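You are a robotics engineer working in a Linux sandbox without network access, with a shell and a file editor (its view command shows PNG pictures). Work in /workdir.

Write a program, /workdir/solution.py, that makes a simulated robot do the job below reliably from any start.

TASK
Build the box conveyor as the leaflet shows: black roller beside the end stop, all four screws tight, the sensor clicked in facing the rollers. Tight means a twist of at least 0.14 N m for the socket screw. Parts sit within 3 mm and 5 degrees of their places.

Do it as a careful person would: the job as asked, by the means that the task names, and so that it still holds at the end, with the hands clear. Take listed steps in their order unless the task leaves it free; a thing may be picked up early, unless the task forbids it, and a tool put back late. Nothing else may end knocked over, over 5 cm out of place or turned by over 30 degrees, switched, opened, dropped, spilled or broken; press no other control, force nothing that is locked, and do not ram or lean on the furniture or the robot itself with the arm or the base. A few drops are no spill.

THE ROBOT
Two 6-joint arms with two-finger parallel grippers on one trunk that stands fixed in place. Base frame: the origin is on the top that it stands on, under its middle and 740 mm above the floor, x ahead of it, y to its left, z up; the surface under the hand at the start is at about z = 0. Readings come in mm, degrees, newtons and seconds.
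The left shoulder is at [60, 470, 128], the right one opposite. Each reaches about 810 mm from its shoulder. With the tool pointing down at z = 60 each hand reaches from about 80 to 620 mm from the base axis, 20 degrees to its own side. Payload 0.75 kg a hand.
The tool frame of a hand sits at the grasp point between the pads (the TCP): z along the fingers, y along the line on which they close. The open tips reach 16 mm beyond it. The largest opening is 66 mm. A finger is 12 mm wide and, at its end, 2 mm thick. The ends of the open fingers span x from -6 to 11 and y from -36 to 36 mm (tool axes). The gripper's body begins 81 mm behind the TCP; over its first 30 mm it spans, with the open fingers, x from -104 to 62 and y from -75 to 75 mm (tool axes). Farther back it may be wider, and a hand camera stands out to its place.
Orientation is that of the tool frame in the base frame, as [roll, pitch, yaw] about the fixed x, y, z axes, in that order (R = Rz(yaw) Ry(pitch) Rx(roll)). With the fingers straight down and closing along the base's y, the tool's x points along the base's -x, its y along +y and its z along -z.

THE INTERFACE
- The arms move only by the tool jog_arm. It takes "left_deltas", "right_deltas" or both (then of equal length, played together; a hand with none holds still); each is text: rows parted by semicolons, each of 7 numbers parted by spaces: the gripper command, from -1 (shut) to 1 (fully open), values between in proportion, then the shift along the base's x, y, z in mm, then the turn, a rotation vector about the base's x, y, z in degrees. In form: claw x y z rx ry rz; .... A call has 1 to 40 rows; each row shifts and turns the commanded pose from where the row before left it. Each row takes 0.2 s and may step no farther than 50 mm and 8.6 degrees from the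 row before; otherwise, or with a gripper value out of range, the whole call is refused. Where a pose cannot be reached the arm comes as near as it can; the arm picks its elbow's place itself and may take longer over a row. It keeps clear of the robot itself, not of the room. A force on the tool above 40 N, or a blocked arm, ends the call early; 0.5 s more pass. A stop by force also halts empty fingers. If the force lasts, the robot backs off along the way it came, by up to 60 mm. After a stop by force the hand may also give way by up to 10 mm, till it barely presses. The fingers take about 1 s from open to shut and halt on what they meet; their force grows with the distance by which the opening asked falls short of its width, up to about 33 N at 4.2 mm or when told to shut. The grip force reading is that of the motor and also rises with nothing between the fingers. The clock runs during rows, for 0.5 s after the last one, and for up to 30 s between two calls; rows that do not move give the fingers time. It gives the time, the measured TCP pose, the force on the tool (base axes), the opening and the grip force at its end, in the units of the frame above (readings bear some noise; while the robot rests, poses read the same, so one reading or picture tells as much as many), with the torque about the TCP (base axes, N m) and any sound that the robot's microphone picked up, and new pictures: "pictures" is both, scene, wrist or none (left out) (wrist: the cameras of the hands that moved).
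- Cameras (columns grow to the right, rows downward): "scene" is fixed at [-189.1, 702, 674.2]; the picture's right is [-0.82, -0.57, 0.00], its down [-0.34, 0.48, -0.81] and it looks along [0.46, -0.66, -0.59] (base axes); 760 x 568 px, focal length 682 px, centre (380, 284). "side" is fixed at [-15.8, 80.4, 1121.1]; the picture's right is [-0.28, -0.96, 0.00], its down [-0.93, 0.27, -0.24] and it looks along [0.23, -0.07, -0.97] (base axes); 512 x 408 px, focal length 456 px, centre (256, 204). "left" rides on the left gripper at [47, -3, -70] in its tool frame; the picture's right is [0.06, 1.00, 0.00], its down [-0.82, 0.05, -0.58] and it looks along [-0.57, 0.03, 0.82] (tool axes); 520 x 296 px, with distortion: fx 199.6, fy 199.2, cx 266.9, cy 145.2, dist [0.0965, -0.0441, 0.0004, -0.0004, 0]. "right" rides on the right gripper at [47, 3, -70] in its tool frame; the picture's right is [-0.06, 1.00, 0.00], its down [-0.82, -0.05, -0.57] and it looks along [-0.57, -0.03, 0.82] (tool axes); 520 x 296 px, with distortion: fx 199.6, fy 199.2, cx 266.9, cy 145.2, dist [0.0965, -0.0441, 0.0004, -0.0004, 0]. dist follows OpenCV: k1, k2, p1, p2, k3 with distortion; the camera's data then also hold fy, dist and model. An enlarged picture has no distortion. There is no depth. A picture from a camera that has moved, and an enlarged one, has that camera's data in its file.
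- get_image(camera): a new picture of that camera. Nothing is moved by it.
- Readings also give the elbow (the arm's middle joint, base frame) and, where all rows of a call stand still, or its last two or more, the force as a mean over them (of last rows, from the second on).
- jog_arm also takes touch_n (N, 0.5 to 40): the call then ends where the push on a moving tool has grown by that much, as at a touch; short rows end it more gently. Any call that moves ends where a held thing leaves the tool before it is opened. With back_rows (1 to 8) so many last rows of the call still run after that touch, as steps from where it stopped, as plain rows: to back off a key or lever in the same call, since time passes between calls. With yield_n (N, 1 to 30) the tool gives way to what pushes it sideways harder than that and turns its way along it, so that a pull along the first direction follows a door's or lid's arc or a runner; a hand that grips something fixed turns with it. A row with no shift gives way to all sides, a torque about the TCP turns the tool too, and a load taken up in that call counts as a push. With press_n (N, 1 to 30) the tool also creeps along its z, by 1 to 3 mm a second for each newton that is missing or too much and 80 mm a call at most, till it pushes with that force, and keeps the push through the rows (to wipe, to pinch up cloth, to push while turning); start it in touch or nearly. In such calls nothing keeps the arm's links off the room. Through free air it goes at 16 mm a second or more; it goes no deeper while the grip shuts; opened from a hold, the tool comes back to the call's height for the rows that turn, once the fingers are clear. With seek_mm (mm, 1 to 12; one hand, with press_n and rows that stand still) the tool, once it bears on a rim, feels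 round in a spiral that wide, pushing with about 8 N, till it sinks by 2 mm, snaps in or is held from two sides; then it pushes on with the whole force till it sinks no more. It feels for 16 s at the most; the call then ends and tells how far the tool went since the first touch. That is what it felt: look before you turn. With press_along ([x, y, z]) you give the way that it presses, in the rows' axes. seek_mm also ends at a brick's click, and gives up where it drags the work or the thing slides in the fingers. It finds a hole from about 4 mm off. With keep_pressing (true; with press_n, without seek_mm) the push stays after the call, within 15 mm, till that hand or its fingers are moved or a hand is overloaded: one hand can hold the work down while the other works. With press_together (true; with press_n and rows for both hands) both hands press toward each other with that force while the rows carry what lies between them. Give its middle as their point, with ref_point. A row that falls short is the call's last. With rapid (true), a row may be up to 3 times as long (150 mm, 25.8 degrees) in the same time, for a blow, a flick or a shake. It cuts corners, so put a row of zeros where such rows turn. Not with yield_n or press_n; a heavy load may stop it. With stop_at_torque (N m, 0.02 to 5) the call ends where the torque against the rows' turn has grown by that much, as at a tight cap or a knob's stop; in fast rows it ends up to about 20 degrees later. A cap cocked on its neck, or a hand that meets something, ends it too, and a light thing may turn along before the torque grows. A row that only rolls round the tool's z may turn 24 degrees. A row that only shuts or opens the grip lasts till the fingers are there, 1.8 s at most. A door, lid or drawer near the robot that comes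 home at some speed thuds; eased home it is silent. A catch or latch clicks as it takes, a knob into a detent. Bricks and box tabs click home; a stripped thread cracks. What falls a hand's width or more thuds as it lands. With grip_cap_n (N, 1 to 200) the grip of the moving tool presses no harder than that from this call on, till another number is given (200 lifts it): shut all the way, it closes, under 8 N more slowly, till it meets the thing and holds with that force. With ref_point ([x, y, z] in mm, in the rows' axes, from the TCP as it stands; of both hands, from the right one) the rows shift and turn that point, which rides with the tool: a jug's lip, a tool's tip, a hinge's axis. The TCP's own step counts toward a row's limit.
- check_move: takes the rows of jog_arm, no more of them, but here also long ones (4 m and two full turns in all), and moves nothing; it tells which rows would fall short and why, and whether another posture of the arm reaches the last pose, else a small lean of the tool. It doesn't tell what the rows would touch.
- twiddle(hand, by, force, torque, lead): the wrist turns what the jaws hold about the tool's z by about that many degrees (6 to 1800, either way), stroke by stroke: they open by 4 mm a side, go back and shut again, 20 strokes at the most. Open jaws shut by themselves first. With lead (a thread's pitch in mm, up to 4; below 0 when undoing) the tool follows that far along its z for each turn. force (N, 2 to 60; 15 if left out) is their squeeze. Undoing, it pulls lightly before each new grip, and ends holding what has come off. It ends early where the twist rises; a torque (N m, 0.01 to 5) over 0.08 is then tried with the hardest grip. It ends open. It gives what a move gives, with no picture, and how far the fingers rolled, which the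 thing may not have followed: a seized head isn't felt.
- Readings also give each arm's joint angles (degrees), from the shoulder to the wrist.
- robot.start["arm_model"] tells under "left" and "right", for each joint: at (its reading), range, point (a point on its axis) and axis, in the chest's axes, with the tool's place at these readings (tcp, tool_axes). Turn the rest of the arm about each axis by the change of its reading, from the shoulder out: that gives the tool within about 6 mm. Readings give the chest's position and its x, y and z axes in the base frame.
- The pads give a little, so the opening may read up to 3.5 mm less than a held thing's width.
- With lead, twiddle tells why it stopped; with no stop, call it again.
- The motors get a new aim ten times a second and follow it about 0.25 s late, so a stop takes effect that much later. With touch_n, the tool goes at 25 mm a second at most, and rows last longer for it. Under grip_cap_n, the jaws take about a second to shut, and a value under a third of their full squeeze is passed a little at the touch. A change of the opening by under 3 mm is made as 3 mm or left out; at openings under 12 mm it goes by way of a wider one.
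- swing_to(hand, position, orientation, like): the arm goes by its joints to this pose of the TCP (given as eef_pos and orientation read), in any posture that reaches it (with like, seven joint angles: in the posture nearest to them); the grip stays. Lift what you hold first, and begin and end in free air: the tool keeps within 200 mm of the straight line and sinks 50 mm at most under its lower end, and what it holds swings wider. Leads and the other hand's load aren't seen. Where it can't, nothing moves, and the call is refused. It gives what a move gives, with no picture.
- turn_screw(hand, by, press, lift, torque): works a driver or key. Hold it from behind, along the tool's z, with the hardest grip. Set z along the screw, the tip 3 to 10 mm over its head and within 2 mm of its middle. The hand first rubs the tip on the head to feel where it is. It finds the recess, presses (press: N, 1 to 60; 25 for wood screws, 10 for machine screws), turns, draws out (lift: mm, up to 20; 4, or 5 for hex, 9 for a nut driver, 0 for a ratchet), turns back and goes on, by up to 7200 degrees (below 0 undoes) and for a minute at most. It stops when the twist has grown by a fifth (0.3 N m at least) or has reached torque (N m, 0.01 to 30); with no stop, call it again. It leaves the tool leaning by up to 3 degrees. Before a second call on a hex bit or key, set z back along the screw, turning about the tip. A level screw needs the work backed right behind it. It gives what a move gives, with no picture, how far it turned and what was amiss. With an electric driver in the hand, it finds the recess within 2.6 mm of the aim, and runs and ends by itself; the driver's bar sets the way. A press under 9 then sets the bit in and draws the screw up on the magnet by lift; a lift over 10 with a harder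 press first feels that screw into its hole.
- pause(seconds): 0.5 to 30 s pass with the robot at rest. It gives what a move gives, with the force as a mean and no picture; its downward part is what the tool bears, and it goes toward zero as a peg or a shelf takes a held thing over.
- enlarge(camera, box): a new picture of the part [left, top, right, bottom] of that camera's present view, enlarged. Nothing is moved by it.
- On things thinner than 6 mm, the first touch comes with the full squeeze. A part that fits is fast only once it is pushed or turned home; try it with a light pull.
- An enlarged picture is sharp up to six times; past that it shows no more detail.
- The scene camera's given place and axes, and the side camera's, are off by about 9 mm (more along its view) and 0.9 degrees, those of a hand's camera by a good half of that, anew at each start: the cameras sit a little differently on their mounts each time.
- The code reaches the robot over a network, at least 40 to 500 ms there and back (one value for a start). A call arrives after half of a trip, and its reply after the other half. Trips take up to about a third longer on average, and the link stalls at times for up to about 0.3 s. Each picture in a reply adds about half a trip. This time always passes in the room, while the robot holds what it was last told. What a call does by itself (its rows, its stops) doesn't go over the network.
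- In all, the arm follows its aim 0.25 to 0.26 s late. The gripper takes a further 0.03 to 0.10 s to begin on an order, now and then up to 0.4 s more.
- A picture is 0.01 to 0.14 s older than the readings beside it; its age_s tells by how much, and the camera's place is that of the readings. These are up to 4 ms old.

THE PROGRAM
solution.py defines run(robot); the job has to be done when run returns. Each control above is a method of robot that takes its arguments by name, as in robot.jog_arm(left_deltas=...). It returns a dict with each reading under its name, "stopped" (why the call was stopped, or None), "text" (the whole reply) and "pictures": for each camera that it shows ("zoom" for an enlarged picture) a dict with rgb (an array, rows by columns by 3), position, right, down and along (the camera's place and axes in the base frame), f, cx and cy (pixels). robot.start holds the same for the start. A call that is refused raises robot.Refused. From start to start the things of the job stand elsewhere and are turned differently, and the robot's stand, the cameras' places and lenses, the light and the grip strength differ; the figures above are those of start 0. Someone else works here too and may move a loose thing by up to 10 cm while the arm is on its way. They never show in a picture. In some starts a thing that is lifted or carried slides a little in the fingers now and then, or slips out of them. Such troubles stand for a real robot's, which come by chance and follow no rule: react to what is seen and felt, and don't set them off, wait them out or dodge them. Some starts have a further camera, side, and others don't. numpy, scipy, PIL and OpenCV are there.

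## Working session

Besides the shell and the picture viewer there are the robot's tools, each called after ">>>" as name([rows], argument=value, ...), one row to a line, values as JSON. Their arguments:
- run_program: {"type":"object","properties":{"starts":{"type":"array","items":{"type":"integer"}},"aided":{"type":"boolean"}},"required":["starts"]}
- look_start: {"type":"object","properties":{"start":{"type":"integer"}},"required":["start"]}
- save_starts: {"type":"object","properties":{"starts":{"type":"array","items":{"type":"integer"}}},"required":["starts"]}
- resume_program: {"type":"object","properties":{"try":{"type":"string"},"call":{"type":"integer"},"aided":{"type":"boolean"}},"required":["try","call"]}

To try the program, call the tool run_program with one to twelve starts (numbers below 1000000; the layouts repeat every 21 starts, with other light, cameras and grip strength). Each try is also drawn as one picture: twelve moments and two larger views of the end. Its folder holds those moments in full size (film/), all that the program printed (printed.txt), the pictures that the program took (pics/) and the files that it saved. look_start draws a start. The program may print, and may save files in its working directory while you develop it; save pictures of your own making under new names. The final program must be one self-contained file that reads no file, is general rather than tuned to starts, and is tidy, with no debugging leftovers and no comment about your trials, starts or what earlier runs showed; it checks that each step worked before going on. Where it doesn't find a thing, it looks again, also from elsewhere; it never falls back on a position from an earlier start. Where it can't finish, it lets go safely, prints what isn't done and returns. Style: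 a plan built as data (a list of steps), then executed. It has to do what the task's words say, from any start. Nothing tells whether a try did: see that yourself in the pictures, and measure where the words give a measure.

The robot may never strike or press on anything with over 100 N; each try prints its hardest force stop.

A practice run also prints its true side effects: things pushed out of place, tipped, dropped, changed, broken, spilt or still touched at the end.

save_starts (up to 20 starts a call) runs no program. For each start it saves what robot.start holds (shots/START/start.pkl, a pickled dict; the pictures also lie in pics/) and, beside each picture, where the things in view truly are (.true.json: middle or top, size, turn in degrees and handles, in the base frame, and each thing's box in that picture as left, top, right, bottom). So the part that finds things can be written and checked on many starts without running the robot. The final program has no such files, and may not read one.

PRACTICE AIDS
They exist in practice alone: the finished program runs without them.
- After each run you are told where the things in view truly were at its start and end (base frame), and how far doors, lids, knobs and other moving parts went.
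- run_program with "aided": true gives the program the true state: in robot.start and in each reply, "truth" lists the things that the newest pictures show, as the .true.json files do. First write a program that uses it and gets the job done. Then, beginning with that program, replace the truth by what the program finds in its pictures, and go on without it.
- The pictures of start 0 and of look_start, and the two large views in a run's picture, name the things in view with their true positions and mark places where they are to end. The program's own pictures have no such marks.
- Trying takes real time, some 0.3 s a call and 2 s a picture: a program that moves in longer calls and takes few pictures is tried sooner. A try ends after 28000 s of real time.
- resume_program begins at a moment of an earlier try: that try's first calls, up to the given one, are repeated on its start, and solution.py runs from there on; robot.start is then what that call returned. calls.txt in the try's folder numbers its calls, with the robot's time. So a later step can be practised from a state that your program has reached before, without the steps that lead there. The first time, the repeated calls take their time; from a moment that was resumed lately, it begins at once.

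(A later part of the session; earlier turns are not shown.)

```bash
cd /workdir && cat src/g_eye.py src/h_arm.py
```

```text
# ---------------------------------------------------------------- a hand's camera


class Eye:
    """Turns a hand camera's pictures into views whose poses are corrected for the errors of arm and mount."""

    def __init__(self, calibration, mount):
        self.calibration = calibration
        self.nominal = self.mount = mount
        self.gains = np.ones(3)

    def tune(self, pictures, gap):
        """Finds the colour cast, and the camera's true place from where the open fingers appear."""
        self.gains = white_balance(pictures)
        views = [View(p, self.nominal, self.gains) for p in pictures]
        A = adjoint(self.nominal)
        cover = A @ spread(4, 4, 4, 0.35, 0.35, 0.35) @ A.T
        wide = [v for v in views if v.f < 300]
        for view in wide:
            view.blind[200:] = True
        starts = [self.nominal @ shift(x, y) @ inv(self.nominal) for x, y in ((0, 0), (6, 0), (-6, 0), (0, 6), (0, -6))]
        fits = [Fit(finger_shape(gap), wide, T, 2 * cover, layer="dark", widths=(12, 6, 3, 1.5)) for T in starts]
        fit = Fit(finger_shape(gap), views, np.eye(4), cover, layer="dark", widths=(3, 2, 1.2), start=max(fits, key=lambda f: f.support).T)
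        self.mount = inv(fit.T) @ self.nominal
        return fit.share

    def view(self, picture, gap):
        view = View(picture, self.mount, self.gains)
        view.blind = view.silhouette(finger_shape(gap).placed(np.eye(4)), 1.5 + view.f / 150)
        view.eye, view.reading = self, camera_pose(picture) @ inv(self.nominal)
        return self.correct(view)

    def correct(self, view):
        view.tool = self.calibration.true(view.reading)
        view.T = view.tool @ self.mount
        return view


class Chart:
    """A colour layer of several views, laid out on a level plane; what the solids hide counts as not seen."""

    def __init__(self, views, layer, z, cell, solids=(), box=(20, 680, -720, 720)):
        xs, ys = np.arange(box[0], box[1], cell), np.arange(box[2], box[3], cell)
        self.cell = cell
        self.points = np.stack(np.meshgrid(xs, ys, [z], indexing="ij"), -1)[:, :, 0].astype(float)
        above = [(None, np.maximum(corners, (-np.inf, -np.inf, z))) for _, corners in solids if corners[:, 2].max() > z]
        total, weights = np.zeros(self.points.shape[:2]), np.zeros(self.points.shape[:2])
        for view in views:
            pixels, rays = view.project(self.points), self.points - view.T[:3, 3]
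            weight = view.shows(pixels, 1, view.silhouette(above, 2)) * (rays @ view.T[:3, 2] > 20) * (9e4 / (rays ** 2).sum(-1)) ** 2
            total += weight * view.sample(layer, pixels)
            weights += weight
        self.seen = weights > 0.03
        self.values = total / np.maximum(weights, 1e-9) * self.seen

    def largest_patch(self):
        count, labels, stats, _ = cv2.connectedComponentsWithStats(cv2.erode((self.values > 0.5).astype(np.uint8), disc(1)))
        if count < 2:
            raise Trouble("the table or the leaflet is not in sight")
        return self.points[labels == 1 + stats[1:, cv2.CC_STAT_AREA].argmax()]

    def cells(self, points):
        return np.round((np.asarray(points)[..., 1::-1] - self.points[0, 0, 1::-1]) / self.cell).astype(np.int32)

    def confine(self, outline, solids):
        """Clears the colour outside an outline and under the solids."""
        mask = cv2.fillConvexPoly(np.zeros(self.seen.shape, np.uint8), self.cells(outline), 1)
        for _, corners in solids:
            cv2.fillConvexPoly(mask, cv2.convexHull(self.cells(corners)), 0)
        mask = cv2.erode(mask, disc(8 / self.cell)) > 0
        self.values, self.seen = self.values * mask, self.seen | ~mask
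        return self

    def footprint(self, solids, reach):
        size = 2 * reach + 1
        mask = np.zeros((5 * size,) * 2, np.float32)
        for _, corners in solids:
            cv2.fillConvexPoly(mask, cv2.convexHull(np.round(5 * (corners[:, 1::-1] * 0.95 / self.cell + reach) + 2).astype(np.int32)), 1)
        return cv2.resize(mask, (size, size), interpolation=cv2.INTER_AREA)

    def matches(self, kind, rest, least, most):
        """Poses at which the footprint of a kind is most filled with the colour, and most free of it around."""
        border, reach = disc(max(8, kind.length / 20) / self.cell), int((0.7 * kind.length + 12) / self.cell)
        signed = ((2 * self.values - 1) * self.seen).astype(np.float32)
        best, yaws = np.full(signed.shape, -1.0), np.zeros(signed.shape)
        for yaw in np.arange(0, kind.symmetry, np.clip(900 / kind.length, 3, 15)):
            inside = self.footprint(kind.bulk.placed(turn(z=yaw) @ rest), reach)
            around = cv2.dilate(inside, border) - cv2.dilate(inside, disc(1))
            score = cv2.filter2D(signed, -1, 0.6 * inside / inside.sum() - 0.4 * around / around.sum(), borderType=cv2.BORDER_CONSTANT)
            yaws[score > best] = yaw
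            best = np.maximum(best, score)
        found = []
        while len(found) < most and best.max() > least:
            at = np.unravel_index(best.argmax(), best.shape)
            found.append((best[at], shift(*self.points[at][:2]) @ turn(z=yaws[at]) @ rest))
            for point in apply(found[-1][1], kind.spine):
                best[np.linalg.norm(self.points[..., :2] - point[:2], axis=-1) < max(1.3 * kind.radius, 16)] = -1
        return found
# ---------------------------------------------------------------- moving an arm

NO_MOVE = np.array([0.03, 0.04, 0.06, 0.1, 0.1, 0.12])
WIDEST = 66.0
STIFFNESS = np.array([2.7, 2.7, 2.7, 0.4, 0.4, 0.4])  # N m per degree


class Trouble(Exception):
    """A move or a check went wrong; the step is to be tried anew."""


class Drive:
    """Keeps track of the commanded pose, and learns by how much a command must lead each joint against friction and sag."""

    FRICTION, UNDER_LOAD, SAG = (0.16, 0.35, 0.3, 0.15, 0.27, 0.2), (0, 0.87, 0.3, 0, 0, 0), (0, -1.45, -0.6, 0, -0.8, 0)
    NEARBY, LOST = 0.17, spread(5, 5, 8, 1.0, 1.0, 0.6)

    def __init__(self, links, q):
        self.links, self.x = links, np.r_[self.FRICTION, self.UNDER_LOAD, self.SAG, np.zeros(6)]
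        self.cover = spread(*np.repeat((0.06, 0.08, 0.2, self.NEARBY, 0), 6))
        self.restart(q)

    def restart(self, q):
        """The robot has set the commanded pose by itself, somewhere near these joint angles."""
        self.aim = self.links.chain(q + self.lead(q, np.zeros(6)))[1]
        self.cover[24:] = self.cover[:, 24:] = 0
        self.cover[24:, 24:] = self.LOST

    def terms(self, q, signs):
        levers = self.links.levers(*self.links.chain(q))[1]
        return np.hstack([np.diag(signs), np.diag(signs * np.abs(levers)), np.diag(levers), np.eye(6)])

    def lead(self, q, signs):
        return self.terms(q, signs) @ self.x

    def travel(self, degrees):
        keep = np.r_[np.ones(18), np.full(6, 0.93 * np.exp(-degrees / 40)), np.ones(6)]
        self.x *= keep[:24]
        self.cover = self.cover * np.outer(keep, keep) + np.diag(1 - keep ** 2) * self.NEARBY ** 2

    def learn(self, q, signs):
        """Takes in where the joints have come to rest after moving freely in these directions."""
        frames, tool = self.links.chain(q)
        axes = self.links.levers(frames, tool)[0]
        J = np.vstack([np.cross(axes, tool[:3, 3] - frames[:, :3, 3]).T * RAD, tool[:3, :3].T @ axes.T])
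        H = np.c_[self.terms(q, signs), -np.linalg.pinv(J, 1e-3)][signs != 0]
        miss = (self.links.joints(self.aim) - q - self.lead(q, signs))[signs != 0]
        self.cover[24:, 24:] += self.LOST * (np.abs(miss[:3]).max() > 1.0)
        gain = self.cover @ H.T @ np.linalg.inv(H @ self.cover @ H.T + np.diag(0.08 ** 2 + (miss / 4) ** 2))
        step, self.cover = gain @ miss, self.cover - gain @ H @ self.cover
        self.x, self.aim = self.x + step[:24], shift(*step[24:27]) @ self.aim @ turn(*step[27:])


class Arm:
    """One arm. Goals are true poses of the tool."""

    def __init__(self, robot, side, belief, sounds):
        self.robot, self.side, self.sign, self.sounds = robot, side, 1 if side == "left" else -1, sounds
        self.links = Links(robot.start["arm_model"][side], np.array(robot.start["chest position"]))
        self.calibration = Calibration(self.links, belief)
        self.take(robot.start)
        self.eye = Eye(self.calibration, inv(self.reading) @ camera_pose(robot.start["pictures"][side]))
        self.drive, self.opening = Drive(self.links, self.q), WIDEST
        self.part = self.hold = self.taken = self.origin = self.spot = None
        self.misses = 0

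    def take(self, reply):
        axes = Rotation.from_euler("xyz", reply[self.side + "_orientation"], degrees=True).as_matrix()
        self.reading = pose(reply[self.side + "_eef_pos"], axes)
        self.q, self.gap = self.links.joints(self.reading), reply[self.side + "_finger_gap"]
        return reply

    def listen(self, reply):
        self.sounds += re.findall("[a-z]+", str(reply.get("heard", "")))
        return reply

    @property
    def tool(self):
        return self.calibration.true(self.reading)

    def joints_for(self, goal):
        return self.links.joints(self.calibration.reading_for(goal))

    def picture(self, box=(0, 0, 520, 296)):
        return self.listen(self.robot.enlarge(camera=self.side, box=[int(v) for v in box]))["pictures"]["zoom"]

    def rows(self, steps):
        claw = 2 * self.opening / WIDEST - 1
        return {self.side + "_deltas": ";".join(" ".join(f"{v:.4f}" for v in (claw, *step)) for step in steps)}

    def jog(self, steps):
        return self.take(self.listen(self.robot.jog_arm(**self.rows(steps), pictures="none")))

    def check(self, joints):
        """Asks the robot about a path that folds the arm close to its own foot."""
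        path = [q for a, b in zip([self.q] + joints, joints) for q in np.linspace(a, b, 5)[1:]]
        poses = np.array([self.drive.aim, *self.links.tools(np.array(path))])
        if self.links.fold_room(poses[1:], self.gap).min() < 25:
            if "fall short" in self.robot.check_move(**self.rows([gap_to(a, b) for a, b in zip(poses, poses[1:])]))["text"]:
                raise Trouble(f"the {self.side} hand cannot get there")

    def play(self, steps, aim):
        reply, self.drive.aim = self.jog(steps), aim
        if reply["stopped"] or "out of reach" in reply["text"]:
            self.drive.restart(self.q)
            raise Trouble(f"the {self.side} arm was stopped: {reply['stopped'] or 'out of reach'}")
        return reply

    def command(self, path, pace):
        """Plays commanded joint angles, cut into rows of at most pace mm."""
        rows = [self.links.joints(self.drive.aim)]
        for q in path:
            way = gap_to(*self.links.tools(np.array([rows[-1], q])))
            turning = max(np.linalg.norm(way[3:]), np.abs(q - rows[-1]).max())
            rows += list(np.linspace(rows[-1], q, 1 + int(np.ceil(max(np.linalg.norm(way[:3]) / pace, turning / 6.5, 1))))[1:])
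        poses = [self.drive.aim]
        for T in self.links.tools(np.array(rows[1:])):
            way = gap_to(poses[-1], T)
            count = int(max(np.linalg.norm(way[:3]) / 48, np.linalg.norm(way[3:]) / 8.3)) + 1
            poses += [moved(poses[-1], way * k / count) for k in range(1, count + 1)]
        for first in range(0, len(poses) - 1, 40):
            reply = self.play([gap_to(a, b) for a, b in zip(poses[first:], poses[first + 1:first + 41])], poses[:first + 41][-1])
        return reply

    def follow(self, joints, pace=28.0, free=True):
        """Moves the joints through waypoints; a tool that is not free pushes by what it falls short."""
        drive, before, path = self.drive, self.q, []
        drive.travel(np.abs(joints[-1] - before).max())
        lead = self.links.joints(drive.aim) - before
        for q in joints:
            signs = np.sign(q - before) * (np.abs(q - before) > NO_MOVE)
            q = np.where(signs != 0, q, before)
            low, high = drive.lead(q, -np.ones(6)), drive.lead(q, np.ones(6))
            new = np.where(signs > 0, high, np.where(signs < 0, low, np.clip(lead, low, high)))
            if np.abs(new - lead).max() > 0.5:
                path.append(before + lead + 0.8 * (new - lead))
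            path.append(q + new)
            before, lead = q, new
        reply = self.command(path, pace)
        if free and signs.any():
            drive.learn(self.q, signs)
        return reply

    def slide(self, goal, pace=14.0, free=True):
        """Moves the tool in a straight line."""
        start = self.tool
        way = gap_to(start, goal)
        count = int(np.linalg.norm(way[:3]) / pace) + 1
        return self.follow([self.joints_for(moved(start, way * k / count)) for k in range(1, count + 1)], free=free)

    def settle(self, goal, tolerance=0.6, tries=5):
        """Corrects the tool's pose till it is near enough, and tells how far off it stays."""
        for left in range(tries, -1, -1):
            miss = gap_to(self.tool, goal)
            off = max(np.linalg.norm(miss[:3]), np.linalg.norm(miss[3:]))
            if off < tolerance or not left:
                return off
            self.slide(goal)

    def relax(self):
        """Takes the command back to where the joints push neither way."""
        self.command([self.q + self.drive.lead(self.q, np.zeros(6))], 28.0)

    def push(self, q, force):
        """Leads each joint from these angles by just so much that the blocked tool pushes straight down, with about that force."""
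        torques = self.links.levers(*self.links.chain(q))[1] * force / 2
        self.command([q + self.drive.lead(q, np.sign(torques) * (np.abs(torques) > 0.1)) + torques / STIFFNESS], 4.0)

    def roll(self, degrees):
        """Turns the tool about its own axis, and tells the twist that it then exerts."""
        count = int(abs(degrees) / 20) + 1
        reply = self.play([np.r_[0, 0, 0, self.drive.aim[:3, 2] * degrees / count]] * count, self.drive.aim @ turn(z=degrees))
        return -self.reading[:3, 2] @ reply[self.side + "_wrist_torque"]

    def open(self, opening):
        self.opening = float(np.clip(opening, 0, WIDEST))
        self.jog(np.zeros((1, 6)))

    def load(self):
        """The pose of the part in the hand."""
        return self.tool @ inv(self.hold.T)
```

```bash
cd /workdir && cat src/i_world.py
```

```text
# ---------------------------------------------------------------- the things on the table

SEATED_COVER = spread(0.7, 0.7, 0.7, 0.5, 0.5, 0.5)
FLOORS = (0, 16, 55)  # the table, the top of the holder, and the top of the frame


def sighted(view, points, blockers):
    """Which of the points a view shows."""
    ahead = (points - view.T[:3, 3]) @ view.T[:3, 2] > 20
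    return ahead & view.shows(view.project(points), 1) & ~hidden(view.T[:3, 3], points, blockers)


def refine(kind, views, guess, cover, blockers, start=None):
    """Fits a kind of thing by all its edges, from a start or else from the guess and from where its colour is."""
    distance, sway = np.linalg.norm(guess[:3, 3] - views[0].T[:3, 3]), np.sqrt(cover[0, 0])
    blur = min(np.sqrt(np.trace(cover[:3, :3])) + np.sqrt(np.trace(cover[3:, 3:])) * RAD * kind.length / 3, kind.radius) / distance

    def rough(layer, f):
        return Fit(kind.shape, views, guess, cover, blockers, layer, [w for w in (20, 12, 7, 4, 2.5) if w < 1.5 * blur * f]).T

    def best(starts):
        fits = [Fit(kind.shape, views, guess, cover, blockers, "plain", (2.5, 1.5, 1.0), T) for T in starts]
        return max(fits, key=lambda f: f.score - 0.5 * f.surprise)

    starts, sharpest = [guess if start is None else start], max(view.f for view in views)
    if start is None and blur * views[0].f > 2:
        starts.append(rough(kind.layer, views[0].f))
    if start is None and sharpest > 1.2 * views[0].f and kind.length < 60:
        starts += [rough("plain", sharpest), rough("dark" if kind is SCREW else kind.layer, sharpest)]
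    fit = best(starts)
    if kind in (RAIL, *ROLLERS):
        fit = best([fit.T @ shift(x) for x in (0, 4, -4, 8, -8, 12, -12) if abs(x) < 3 * sway])
    fit.fill = 1.0
    if kind.layer not in ("plain", "wood"):
        points, covers = apply(fit.T, kind.spine), blockers + kind.shape.placed(fit.T)[1:] * (kind is SENSOR)
        values = np.hstack([v.sample(kind.layer, v.project(points)[None])[0][sighted(v, points, covers)] for v in views])
        fit.fill = values.mean() if len(values) else 0.0
    coloured = fit.fill > 0.4 or (kind is SCREW and fit.share > 0.76 and fit.count > 50)
    fit.good = fit.share > (0.47 if kind in ROLLERS else 0.6) and fit.support > 12 and coloured
    return fit


def likeliest(kind, views, T, blockers):
    """The best fit among the lookalikes of a pose; that pose is preferred a little. A sensor that lies on its lens
    shows which end that is only by its slope, and only to a slanting view."""
    fits = [refine(kind, views, guess, kind.cover, blockers) for guess in kind.lookalikes(T)]
    telling = (kind is SENSOR) * ramp(np.linalg.norm(unit(T[:3, 3] - views[0].T[:3, 3])[:2]), 0.25, 0.4)
    slopes = [np.linalg.norm(gap_to(f.T, kind.flat(f.T))[3:]) * (kind.lowest(f.T) < 6) for f in fits]
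    merits = [f.score + f.count * (0.07 * (f is fits[0]) - 0.3 * telling * ramp(slope, 4, 12)) for f, slope in zip(fits, slopes)]
    return fits[np.argmax(merits)]


def tumbled(kind, views, T, blockers):
    """The best pose for a small thing that may have turned any way at about this place."""
    cover = spread(6, 6, 6, 15, 15, 15)
    starts = [pose(T[:3, 3], axes) for axes in Rotation.random(100, 0).as_matrix()]
    rough = sorted((Fit(kind.shape, views[:1], start, cover, blockers, kind.layer, (7, 4, 2.5)) for start in starts), key=lambda f: -f.score)
    return max((refine(kind, views, f.T, cover, blockers) for f in rough[:10]), key=lambda f: f.score).T


def faces(T, eye):
    """Whether a sensor at this pose turns its lens towards the eye."""
    return unit(apply(inv(T), eye) - LENS)[1] < -0.3


def shows_lens(view, T):
    """Whether a view shows something other than the orange housing where the lens of a sensor at this pose belongs."""
    points = apply(T, LENS + 3 * np.array([X, -X, Z, -Z]))
    return faces(T, view.T[:3, 3]) and sighted(view, points, []).all() and view.sample("orange", view.project(points)[None]).mean() < 0.3


def cradled(rest, place, T):
    """The pose in the notches of a rest at that place for a roller near T, or None if it does not lie there."""
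    there = inv(place) @ T
    if abs(there[0, 3]) < rest.length / 2 - 8 and abs(there[1, 3]) < 20 and abs(there[1, 0]) > 0.98:
        return shift(*apply(place, there[0, 3] * X)[:2], 22) @ turn(z=heading(T[:3, 0]))
    return None


class Thing:
    size = 6

    def __init__(self, kind, T):
        self.kind, self.T, self.sighted, self.misses, self.confirmed = kind, T, T, 0, False

    def adjust(self, step):
        self.T = self.T @ twist(step)

    def solids(self):
        return self.kind.bulk.placed(self.T)


class World:
    """Where the frame and the things are; every sighting also improves the calibration of the arm."""

    def __init__(self, belief, arms):
        self.belief, self.things, self.seated, self.refuted = belief, [], [], []
        self.frame = self.top = self.bare = None
        posts = Shape().cylinder(56, 0, 45, 12).cylinder(42, 0, 110, 12).cylinder(24, 0, 1000, 12)
        for arm in arms:
            base = shift(*arm.links.shoulder[:2])
            posts.cylinder(112, 0, 16, 12, T=base).cylinder(80, 0, 62, 12, T=base).cylinder(58, 0, 170, 12, T=base)
        self.room = posts.solids

    def solids(self, but=()):
        return self.room + [s for thing in self.things if thing not in but for s in thing.solids()]

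    def blockers(self, but=()):
        """The solids that may hide something."""
        return self.room + [s for thing in self.things if thing not in but for s in thing.kind.shape.placed(thing.T)]

    def add(self, kind, T):
        self.things.append(Thing(kind, T))
        self.put(self.things[-1], T)
        return self.things[-1]

    def put(self, thing, T):
        """Starts anew on a thing's pose; its height follows from what bears it, where that is plain."""
        kind, cover = thing.kind, thing.kind.cover
        if kind in ROLLERS:
            T = T @ turn(x=-np.degrees(np.arctan2(T[2, 1], T[2, 2])))
        if kind in PARTS:
            borne = self.borne(thing, T)
            if borne is None:
                T = raised(T, max(-kind.lowest(T), 0))
            else:
                T, axes = borne, adjoint(pose(axes=borne[:3, :3].T))
                cover = axes @ spread(5, 5, 0.5, 0.7, 0.7, 6) @ axes.T
        thing.T = T
        self.belief.add(thing, cover)

    def borne(self, thing, T):
        """The pose near T of a part that lies flat on the table, or of a roller in the notches of its rest."""
        kind, flat = thing.kind, thing.kind.flat(T)
        points = apply(flat, kind.spine)
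        for rest in self.of(*ROLLER_RESTS) if kind in ROLLERS else ():
            if cradled(rest.kind, rest.T, T) is not None:
                return cradled(rest.kind, rest.T, T)
        under = np.vstack([points * (1, 1, 0) + z * Z for z in (2, 5)])
        near = np.abs(points - apply(T, kind.spine)).max() < (11 if kind in ROLLERS else 5.5)
        return flat if near and clearances(under[None], 0.0, self.solids([thing])).min() > 2 else None

    def remove(self, thing):
        self.belief.drop(thing)
        self.things.remove(thing)

    def observe(self, views, thing, start=None, blockers=()):
        """Fits a thing in views that were taken at one pose; a good fit is taken in."""
        view, calibration = views[0], views[0].eye.calibration
        calibration.travel(view.reading)
        for each in views:
            each.eye.correct(each)
        H = np.zeros((6, len(self.belief.cover)))
        H[:, self.belief.slots(thing)] = np.eye(6)
        H[:, self.belief.slots(calibration)] = -adjoint(inv(thing.T) @ view.tool) @ calibration.model(view.reading)[1]
        cover = 2 * H @ self.belief.cover @ H.T
        fit = refine(thing.kind, views, thing.T, cover, self.blockers([thing]) + list(blockers), start)
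        if fit.good:
            self.belief.learn(H, fit.information, (fit.information + np.linalg.inv(cover)) @ untwist(inv(thing.T) @ fit.T))
            for each in views:
                each.eye.correct(each)
        return fit

    def find_frame(self, views):
        """Finds the frame in the first views of a hand that is not yet calibrated."""
        outline = Kind("outline", Shape().box((-178, 200), (-82, 82), (0, 1)), "grey", [], np.ones(6))
        T = Chart(views, "grey", WALL_TOP, 4, box=(60, 560, -450, 450)).matches(outline, np.eye(4), -1, 1)[0][1]
        sway, chance = np.array([18, 10, 10, 2.5, 2.5, 2]), np.random.default_rng(0)
        starts = [T @ turn(z=180 * k) @ twist(chance.normal(size=6) * sway * (k > 1)) for k in range(24)]
        frame = frame_kind()
        fits = [Fit(frame.shape, views, start, spread(*1.5 * sway), widths=(12, 7, 4, 2.5)) for start in starts]
        T = max(fits, key=lambda f: f.support - 0.6 * f.count).T
        fit = Fit(frame.shape, views[:1], T, spread(9, 9, 9, 2, 2, 2), widths=(7, 4, 2.5, 1.5))
        if fit.share < 0.65 or fit.support < 80:
            return False
        self.frame = self.frame or self.add(frame, shift(*T[:2, 3]) @ turn(z=heading(T[:3, 0])))
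        return self.observe(views[:1], self.frame, fit.T).good

    def find_room(self, views):
        """Finds the table top, the wall along its right edge, and the leaflet: the largest pale patch behind the frame."""
        self.bare = Chart(views, "table", 0, 4)
        top = self.bare.largest_patch()
        self.top = cv2.convexHull(top[top[:, 0] < 610, :2].astype(np.float32))[:, 0]
        edge = max(top[np.abs(top[:, 0] - x) < 60, 1].min() for x in (320, 440)) - 5
        self.room += Shape().box((-400, 900), (edge - 100, edge), (0, 1000)).solids
        x = self.frame.T[0, 3]
        patch = Chart(views, "grey", 0, 4, self.solids(), (x + 100, x + 360, -350, 350)).largest_patch()
        foot = patch[patch[:, 0] < patch[:, 0].min() + 60]
        T = shift(foot[:, 0].min() + 5, (foot[:, 1].min() + foot[:, 1].max()) / 2) @ turn(z=-90)
        self.room += LEAFLET.bulk.placed(Fit(LEAFLET.shape, views, T, LEAFLET.cover, self.solids(), widths=(12, 7, 4, 2)).T)

    def of(self, *kinds):
        return [thing for thing in self.things if thing.kind in kinds]

    def missing(self, kind):
        return kind.count - len(self.of(kind)) - sum(step.kind is kind for step in self.seated)

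    def leads(self, views, kind, floors):
        """Where the colours suggest a thing of this kind, lying at one of these heights."""
        for floor, rest in [(floor, rest) for floor in floors for rest in kind.rests[:1 if floor else 2]]:
            level, rest = floor + 0.7 * kind.bulk.placed(rest)[0][1][:, 2].max() + 1, raised(rest, floor)
            if kind in ROLLER_RESTS:
                chart = Chart(views, kind.layer, level + 6, 4, self.room + self.frame.solids())
                chart.values = closed(chart.values, 5)
                chart.confine(self.top, [s for thing in self.things if thing.kind.layer == "wood" for s in thing.solids()])
            else:
                chart = Chart(views, kind.layer, level, 2 if kind.length < 60 else 4, self.solids())
            yield from chart.confine(self.top, self.room).matches(kind, rest, 0.2, self.missing(kind) + (12 if kind is SCREW else 3))

    def can_rest(self, kind, T, but=()):
        """Whether a thing can be at this pose: not in the table, not in the air, and a screw on its tip only in its holder."""
        if kind is SCREW and T[2, 2] > 0.7:
            return T[2, 3] < 30 and all((np.abs(apply(inv(holder.T), T[:3, 3])[:2]) < (98, 12)).all() for holder in self.of(HOLDER))
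        borne = kind.lowest(T) < 18 or clearances(apply(T, kind.spine)[None], kind.radius, self.solids(but)).min() < 5
        return kind.lowest(T) > -8 and borne

    def lies_loose(self, thing):
        """Whether a thing is small and lies on the table or on the floor of the frame."""
        return thing.kind.length < 110 and thing.kind.lowest(thing.T) < 10 and not (thing.kind is SCREW and thing.T[2, 2] > 0.7)

    def search(self, views, kind, least=0.66, floors=FLOORS[:1]):
        """Adds the things of a kind that the views show and that are not known yet."""
        fits, solids = [], self.solids()
        for match, T in self.leads(views, kind, floors) if self.missing(kind) else ():
            near = sorted(views, key=lambda v: np.linalg.norm(v.T[:3, 3] - T[:3, 3]))
            near = [v for v in near if sighted(v, apply(raised(T, 30 * (kind.layer == "wood")), kind.spine), solids).mean() > 0.2][:5]
            for guess in kind.lookalikes(T) if near else ():
                fit = refine(kind, near, guess, kind.cover, solids)
                refuted = sum(np.linalg.norm(place - fit.T[:3, 3]) < 12 for place in self.refuted)
                if fit.good and self.can_rest(kind, fit.T) and fit.share > min(least + 0.05 * max(refuted - 1, 0), 0.8) - 0.4 * max(match - 0.5, 0):
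                    load = sum(kind in ROLLER_RESTS and cradled(kind, fit.T, roller.T) is not None for roller in self.of(*ROLLERS))
                    fits.append(((fit.share - 0.45) ** 2 * fit.fill * (match + 0.3) * (1 + 2 * load), fit.T))
        for _, T in sorted(fits, key=lambda f: -f[0]):
            others = [s for thing in self.things if kind.layer != "wood" or thing.kind.layer == "wood" for s in thing.solids()]
            taken = (clearances(apply(T, kind.spine)[:, None], 0.0, others).min(1, initial=20) < -1).mean() > 0.6
            if self.missing(kind) and not taken:
                self.add(kind, T)

    def find_all(self, views):
        """Finds the large things, improves the calibration on them, and then finds all things anew."""
        for kind in LARGE:
            self.search(views, kind)
        for view in views:
            self.tie(view)
        for thing in self.of(*LARGE):
            self.remove(thing)
        for kind in LARGE + LARGE + (SCREW,):
            self.search([view.eye.correct(view) for view in views], kind)
        for thing in self.of(*PARTS):
            self.put(thing, thing.sighted)

    def tie(self, view):
        """Observes every large thing with clear edges that a view shows well."""
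        for thing in self.things:
            points = apply(raised(thing.T, 10), thing.kind.spine)
            if np.linalg.norm(thing.T[:3, 3] - view.T[:3, 3]) < 400 and thing.kind not in (SCREW, STEEL_ROLLER):
                if sighted(view, points, [] if thing is self.frame else self.solids([thing])).mean() > 0.3:
                    self.observe([view], thing)

    def confirm(self, views, thing):
        """Fits a loose thing anew, allowing for a small move and for a mistaken turn; tells whether it is still there."""
        kind, level, blockers = thing.kind, adjoint(pose(axes=thing.T[:3, :3].T)), self.blockers([thing])
        self.belief.fade(thing, np.ones(6), level @ spread(2, 2, 0.2, 0.2, 0.2, 2) @ level.T)
        best = likeliest(kind, views, thing.T, blockers)
        if (best.share < 0.7 or not best.good) and kind.length < 110:
            other = likeliest(kind, views, tumbled(kind, views, thing.T, blockers), blockers)
            if other.good and other.share > max(best.share * best.good + 0.04, 0.72) and self.can_rest(kind, other.T, [thing]):
                best = other
        if best.good and np.abs(gap_to(thing.T, best.T)).max() > 8:
            self.put(thing, best.T)
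        thing.confirmed = best.good and self.observe(views, thing, best.T).good
        return thing.confirmed

    def is_home(self, views, thing, seat):
        """Whether a part fits the pictures in its seat at least as well as when it is caught on the way in."""
        kind, T, blockers = thing.kind, self.frame.T @ seat, self.blockers([thing])
        homes = [refine(kind, views, raised(T, -depth), SEATED_COVER, blockers) for depth in ((0, 2.5, 5) if kind is SCREW else (0,))]
        home, caught = max(homes, key=lambda f: f.score), [raised(T, kind.entry)]
        if kind.length > 60:
            caught += [raised(T, kind.entry / 2) @ turn(y=k * kind.entry / kind.length / RAD) for k in (1, -1)]
        rivals = [refine(kind, views, start, 2 * SEATED_COVER, blockers, start).score for start in caught]
        note('   home', '%.2f %d %.1f' % (home.share, home.count, home.fill), fmt(untwist(inv(T) @ home.T)), 'score %.0f' % home.score, fmt(rivals, 0))
        return home.good and home.score > max(rivals) - 0.02 * home.count and (kind is not SENSOR or shows_lens(views[-1], home.T))

    def build_in(self, thing, step):
        """From now on a part counts as a piece of the frame."""
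        self.remove(thing)
        self.seated.append(step)
        self.frame.kind = frame_kind(self.seated)

    def take_out(self, step):
        """A part that was seated counts as a loose thing again."""
        self.seated.remove(step)
        self.frame.kind = frame_kind(self.seated)
        self.add(step.kind, self.frame.T @ step.seat)
```

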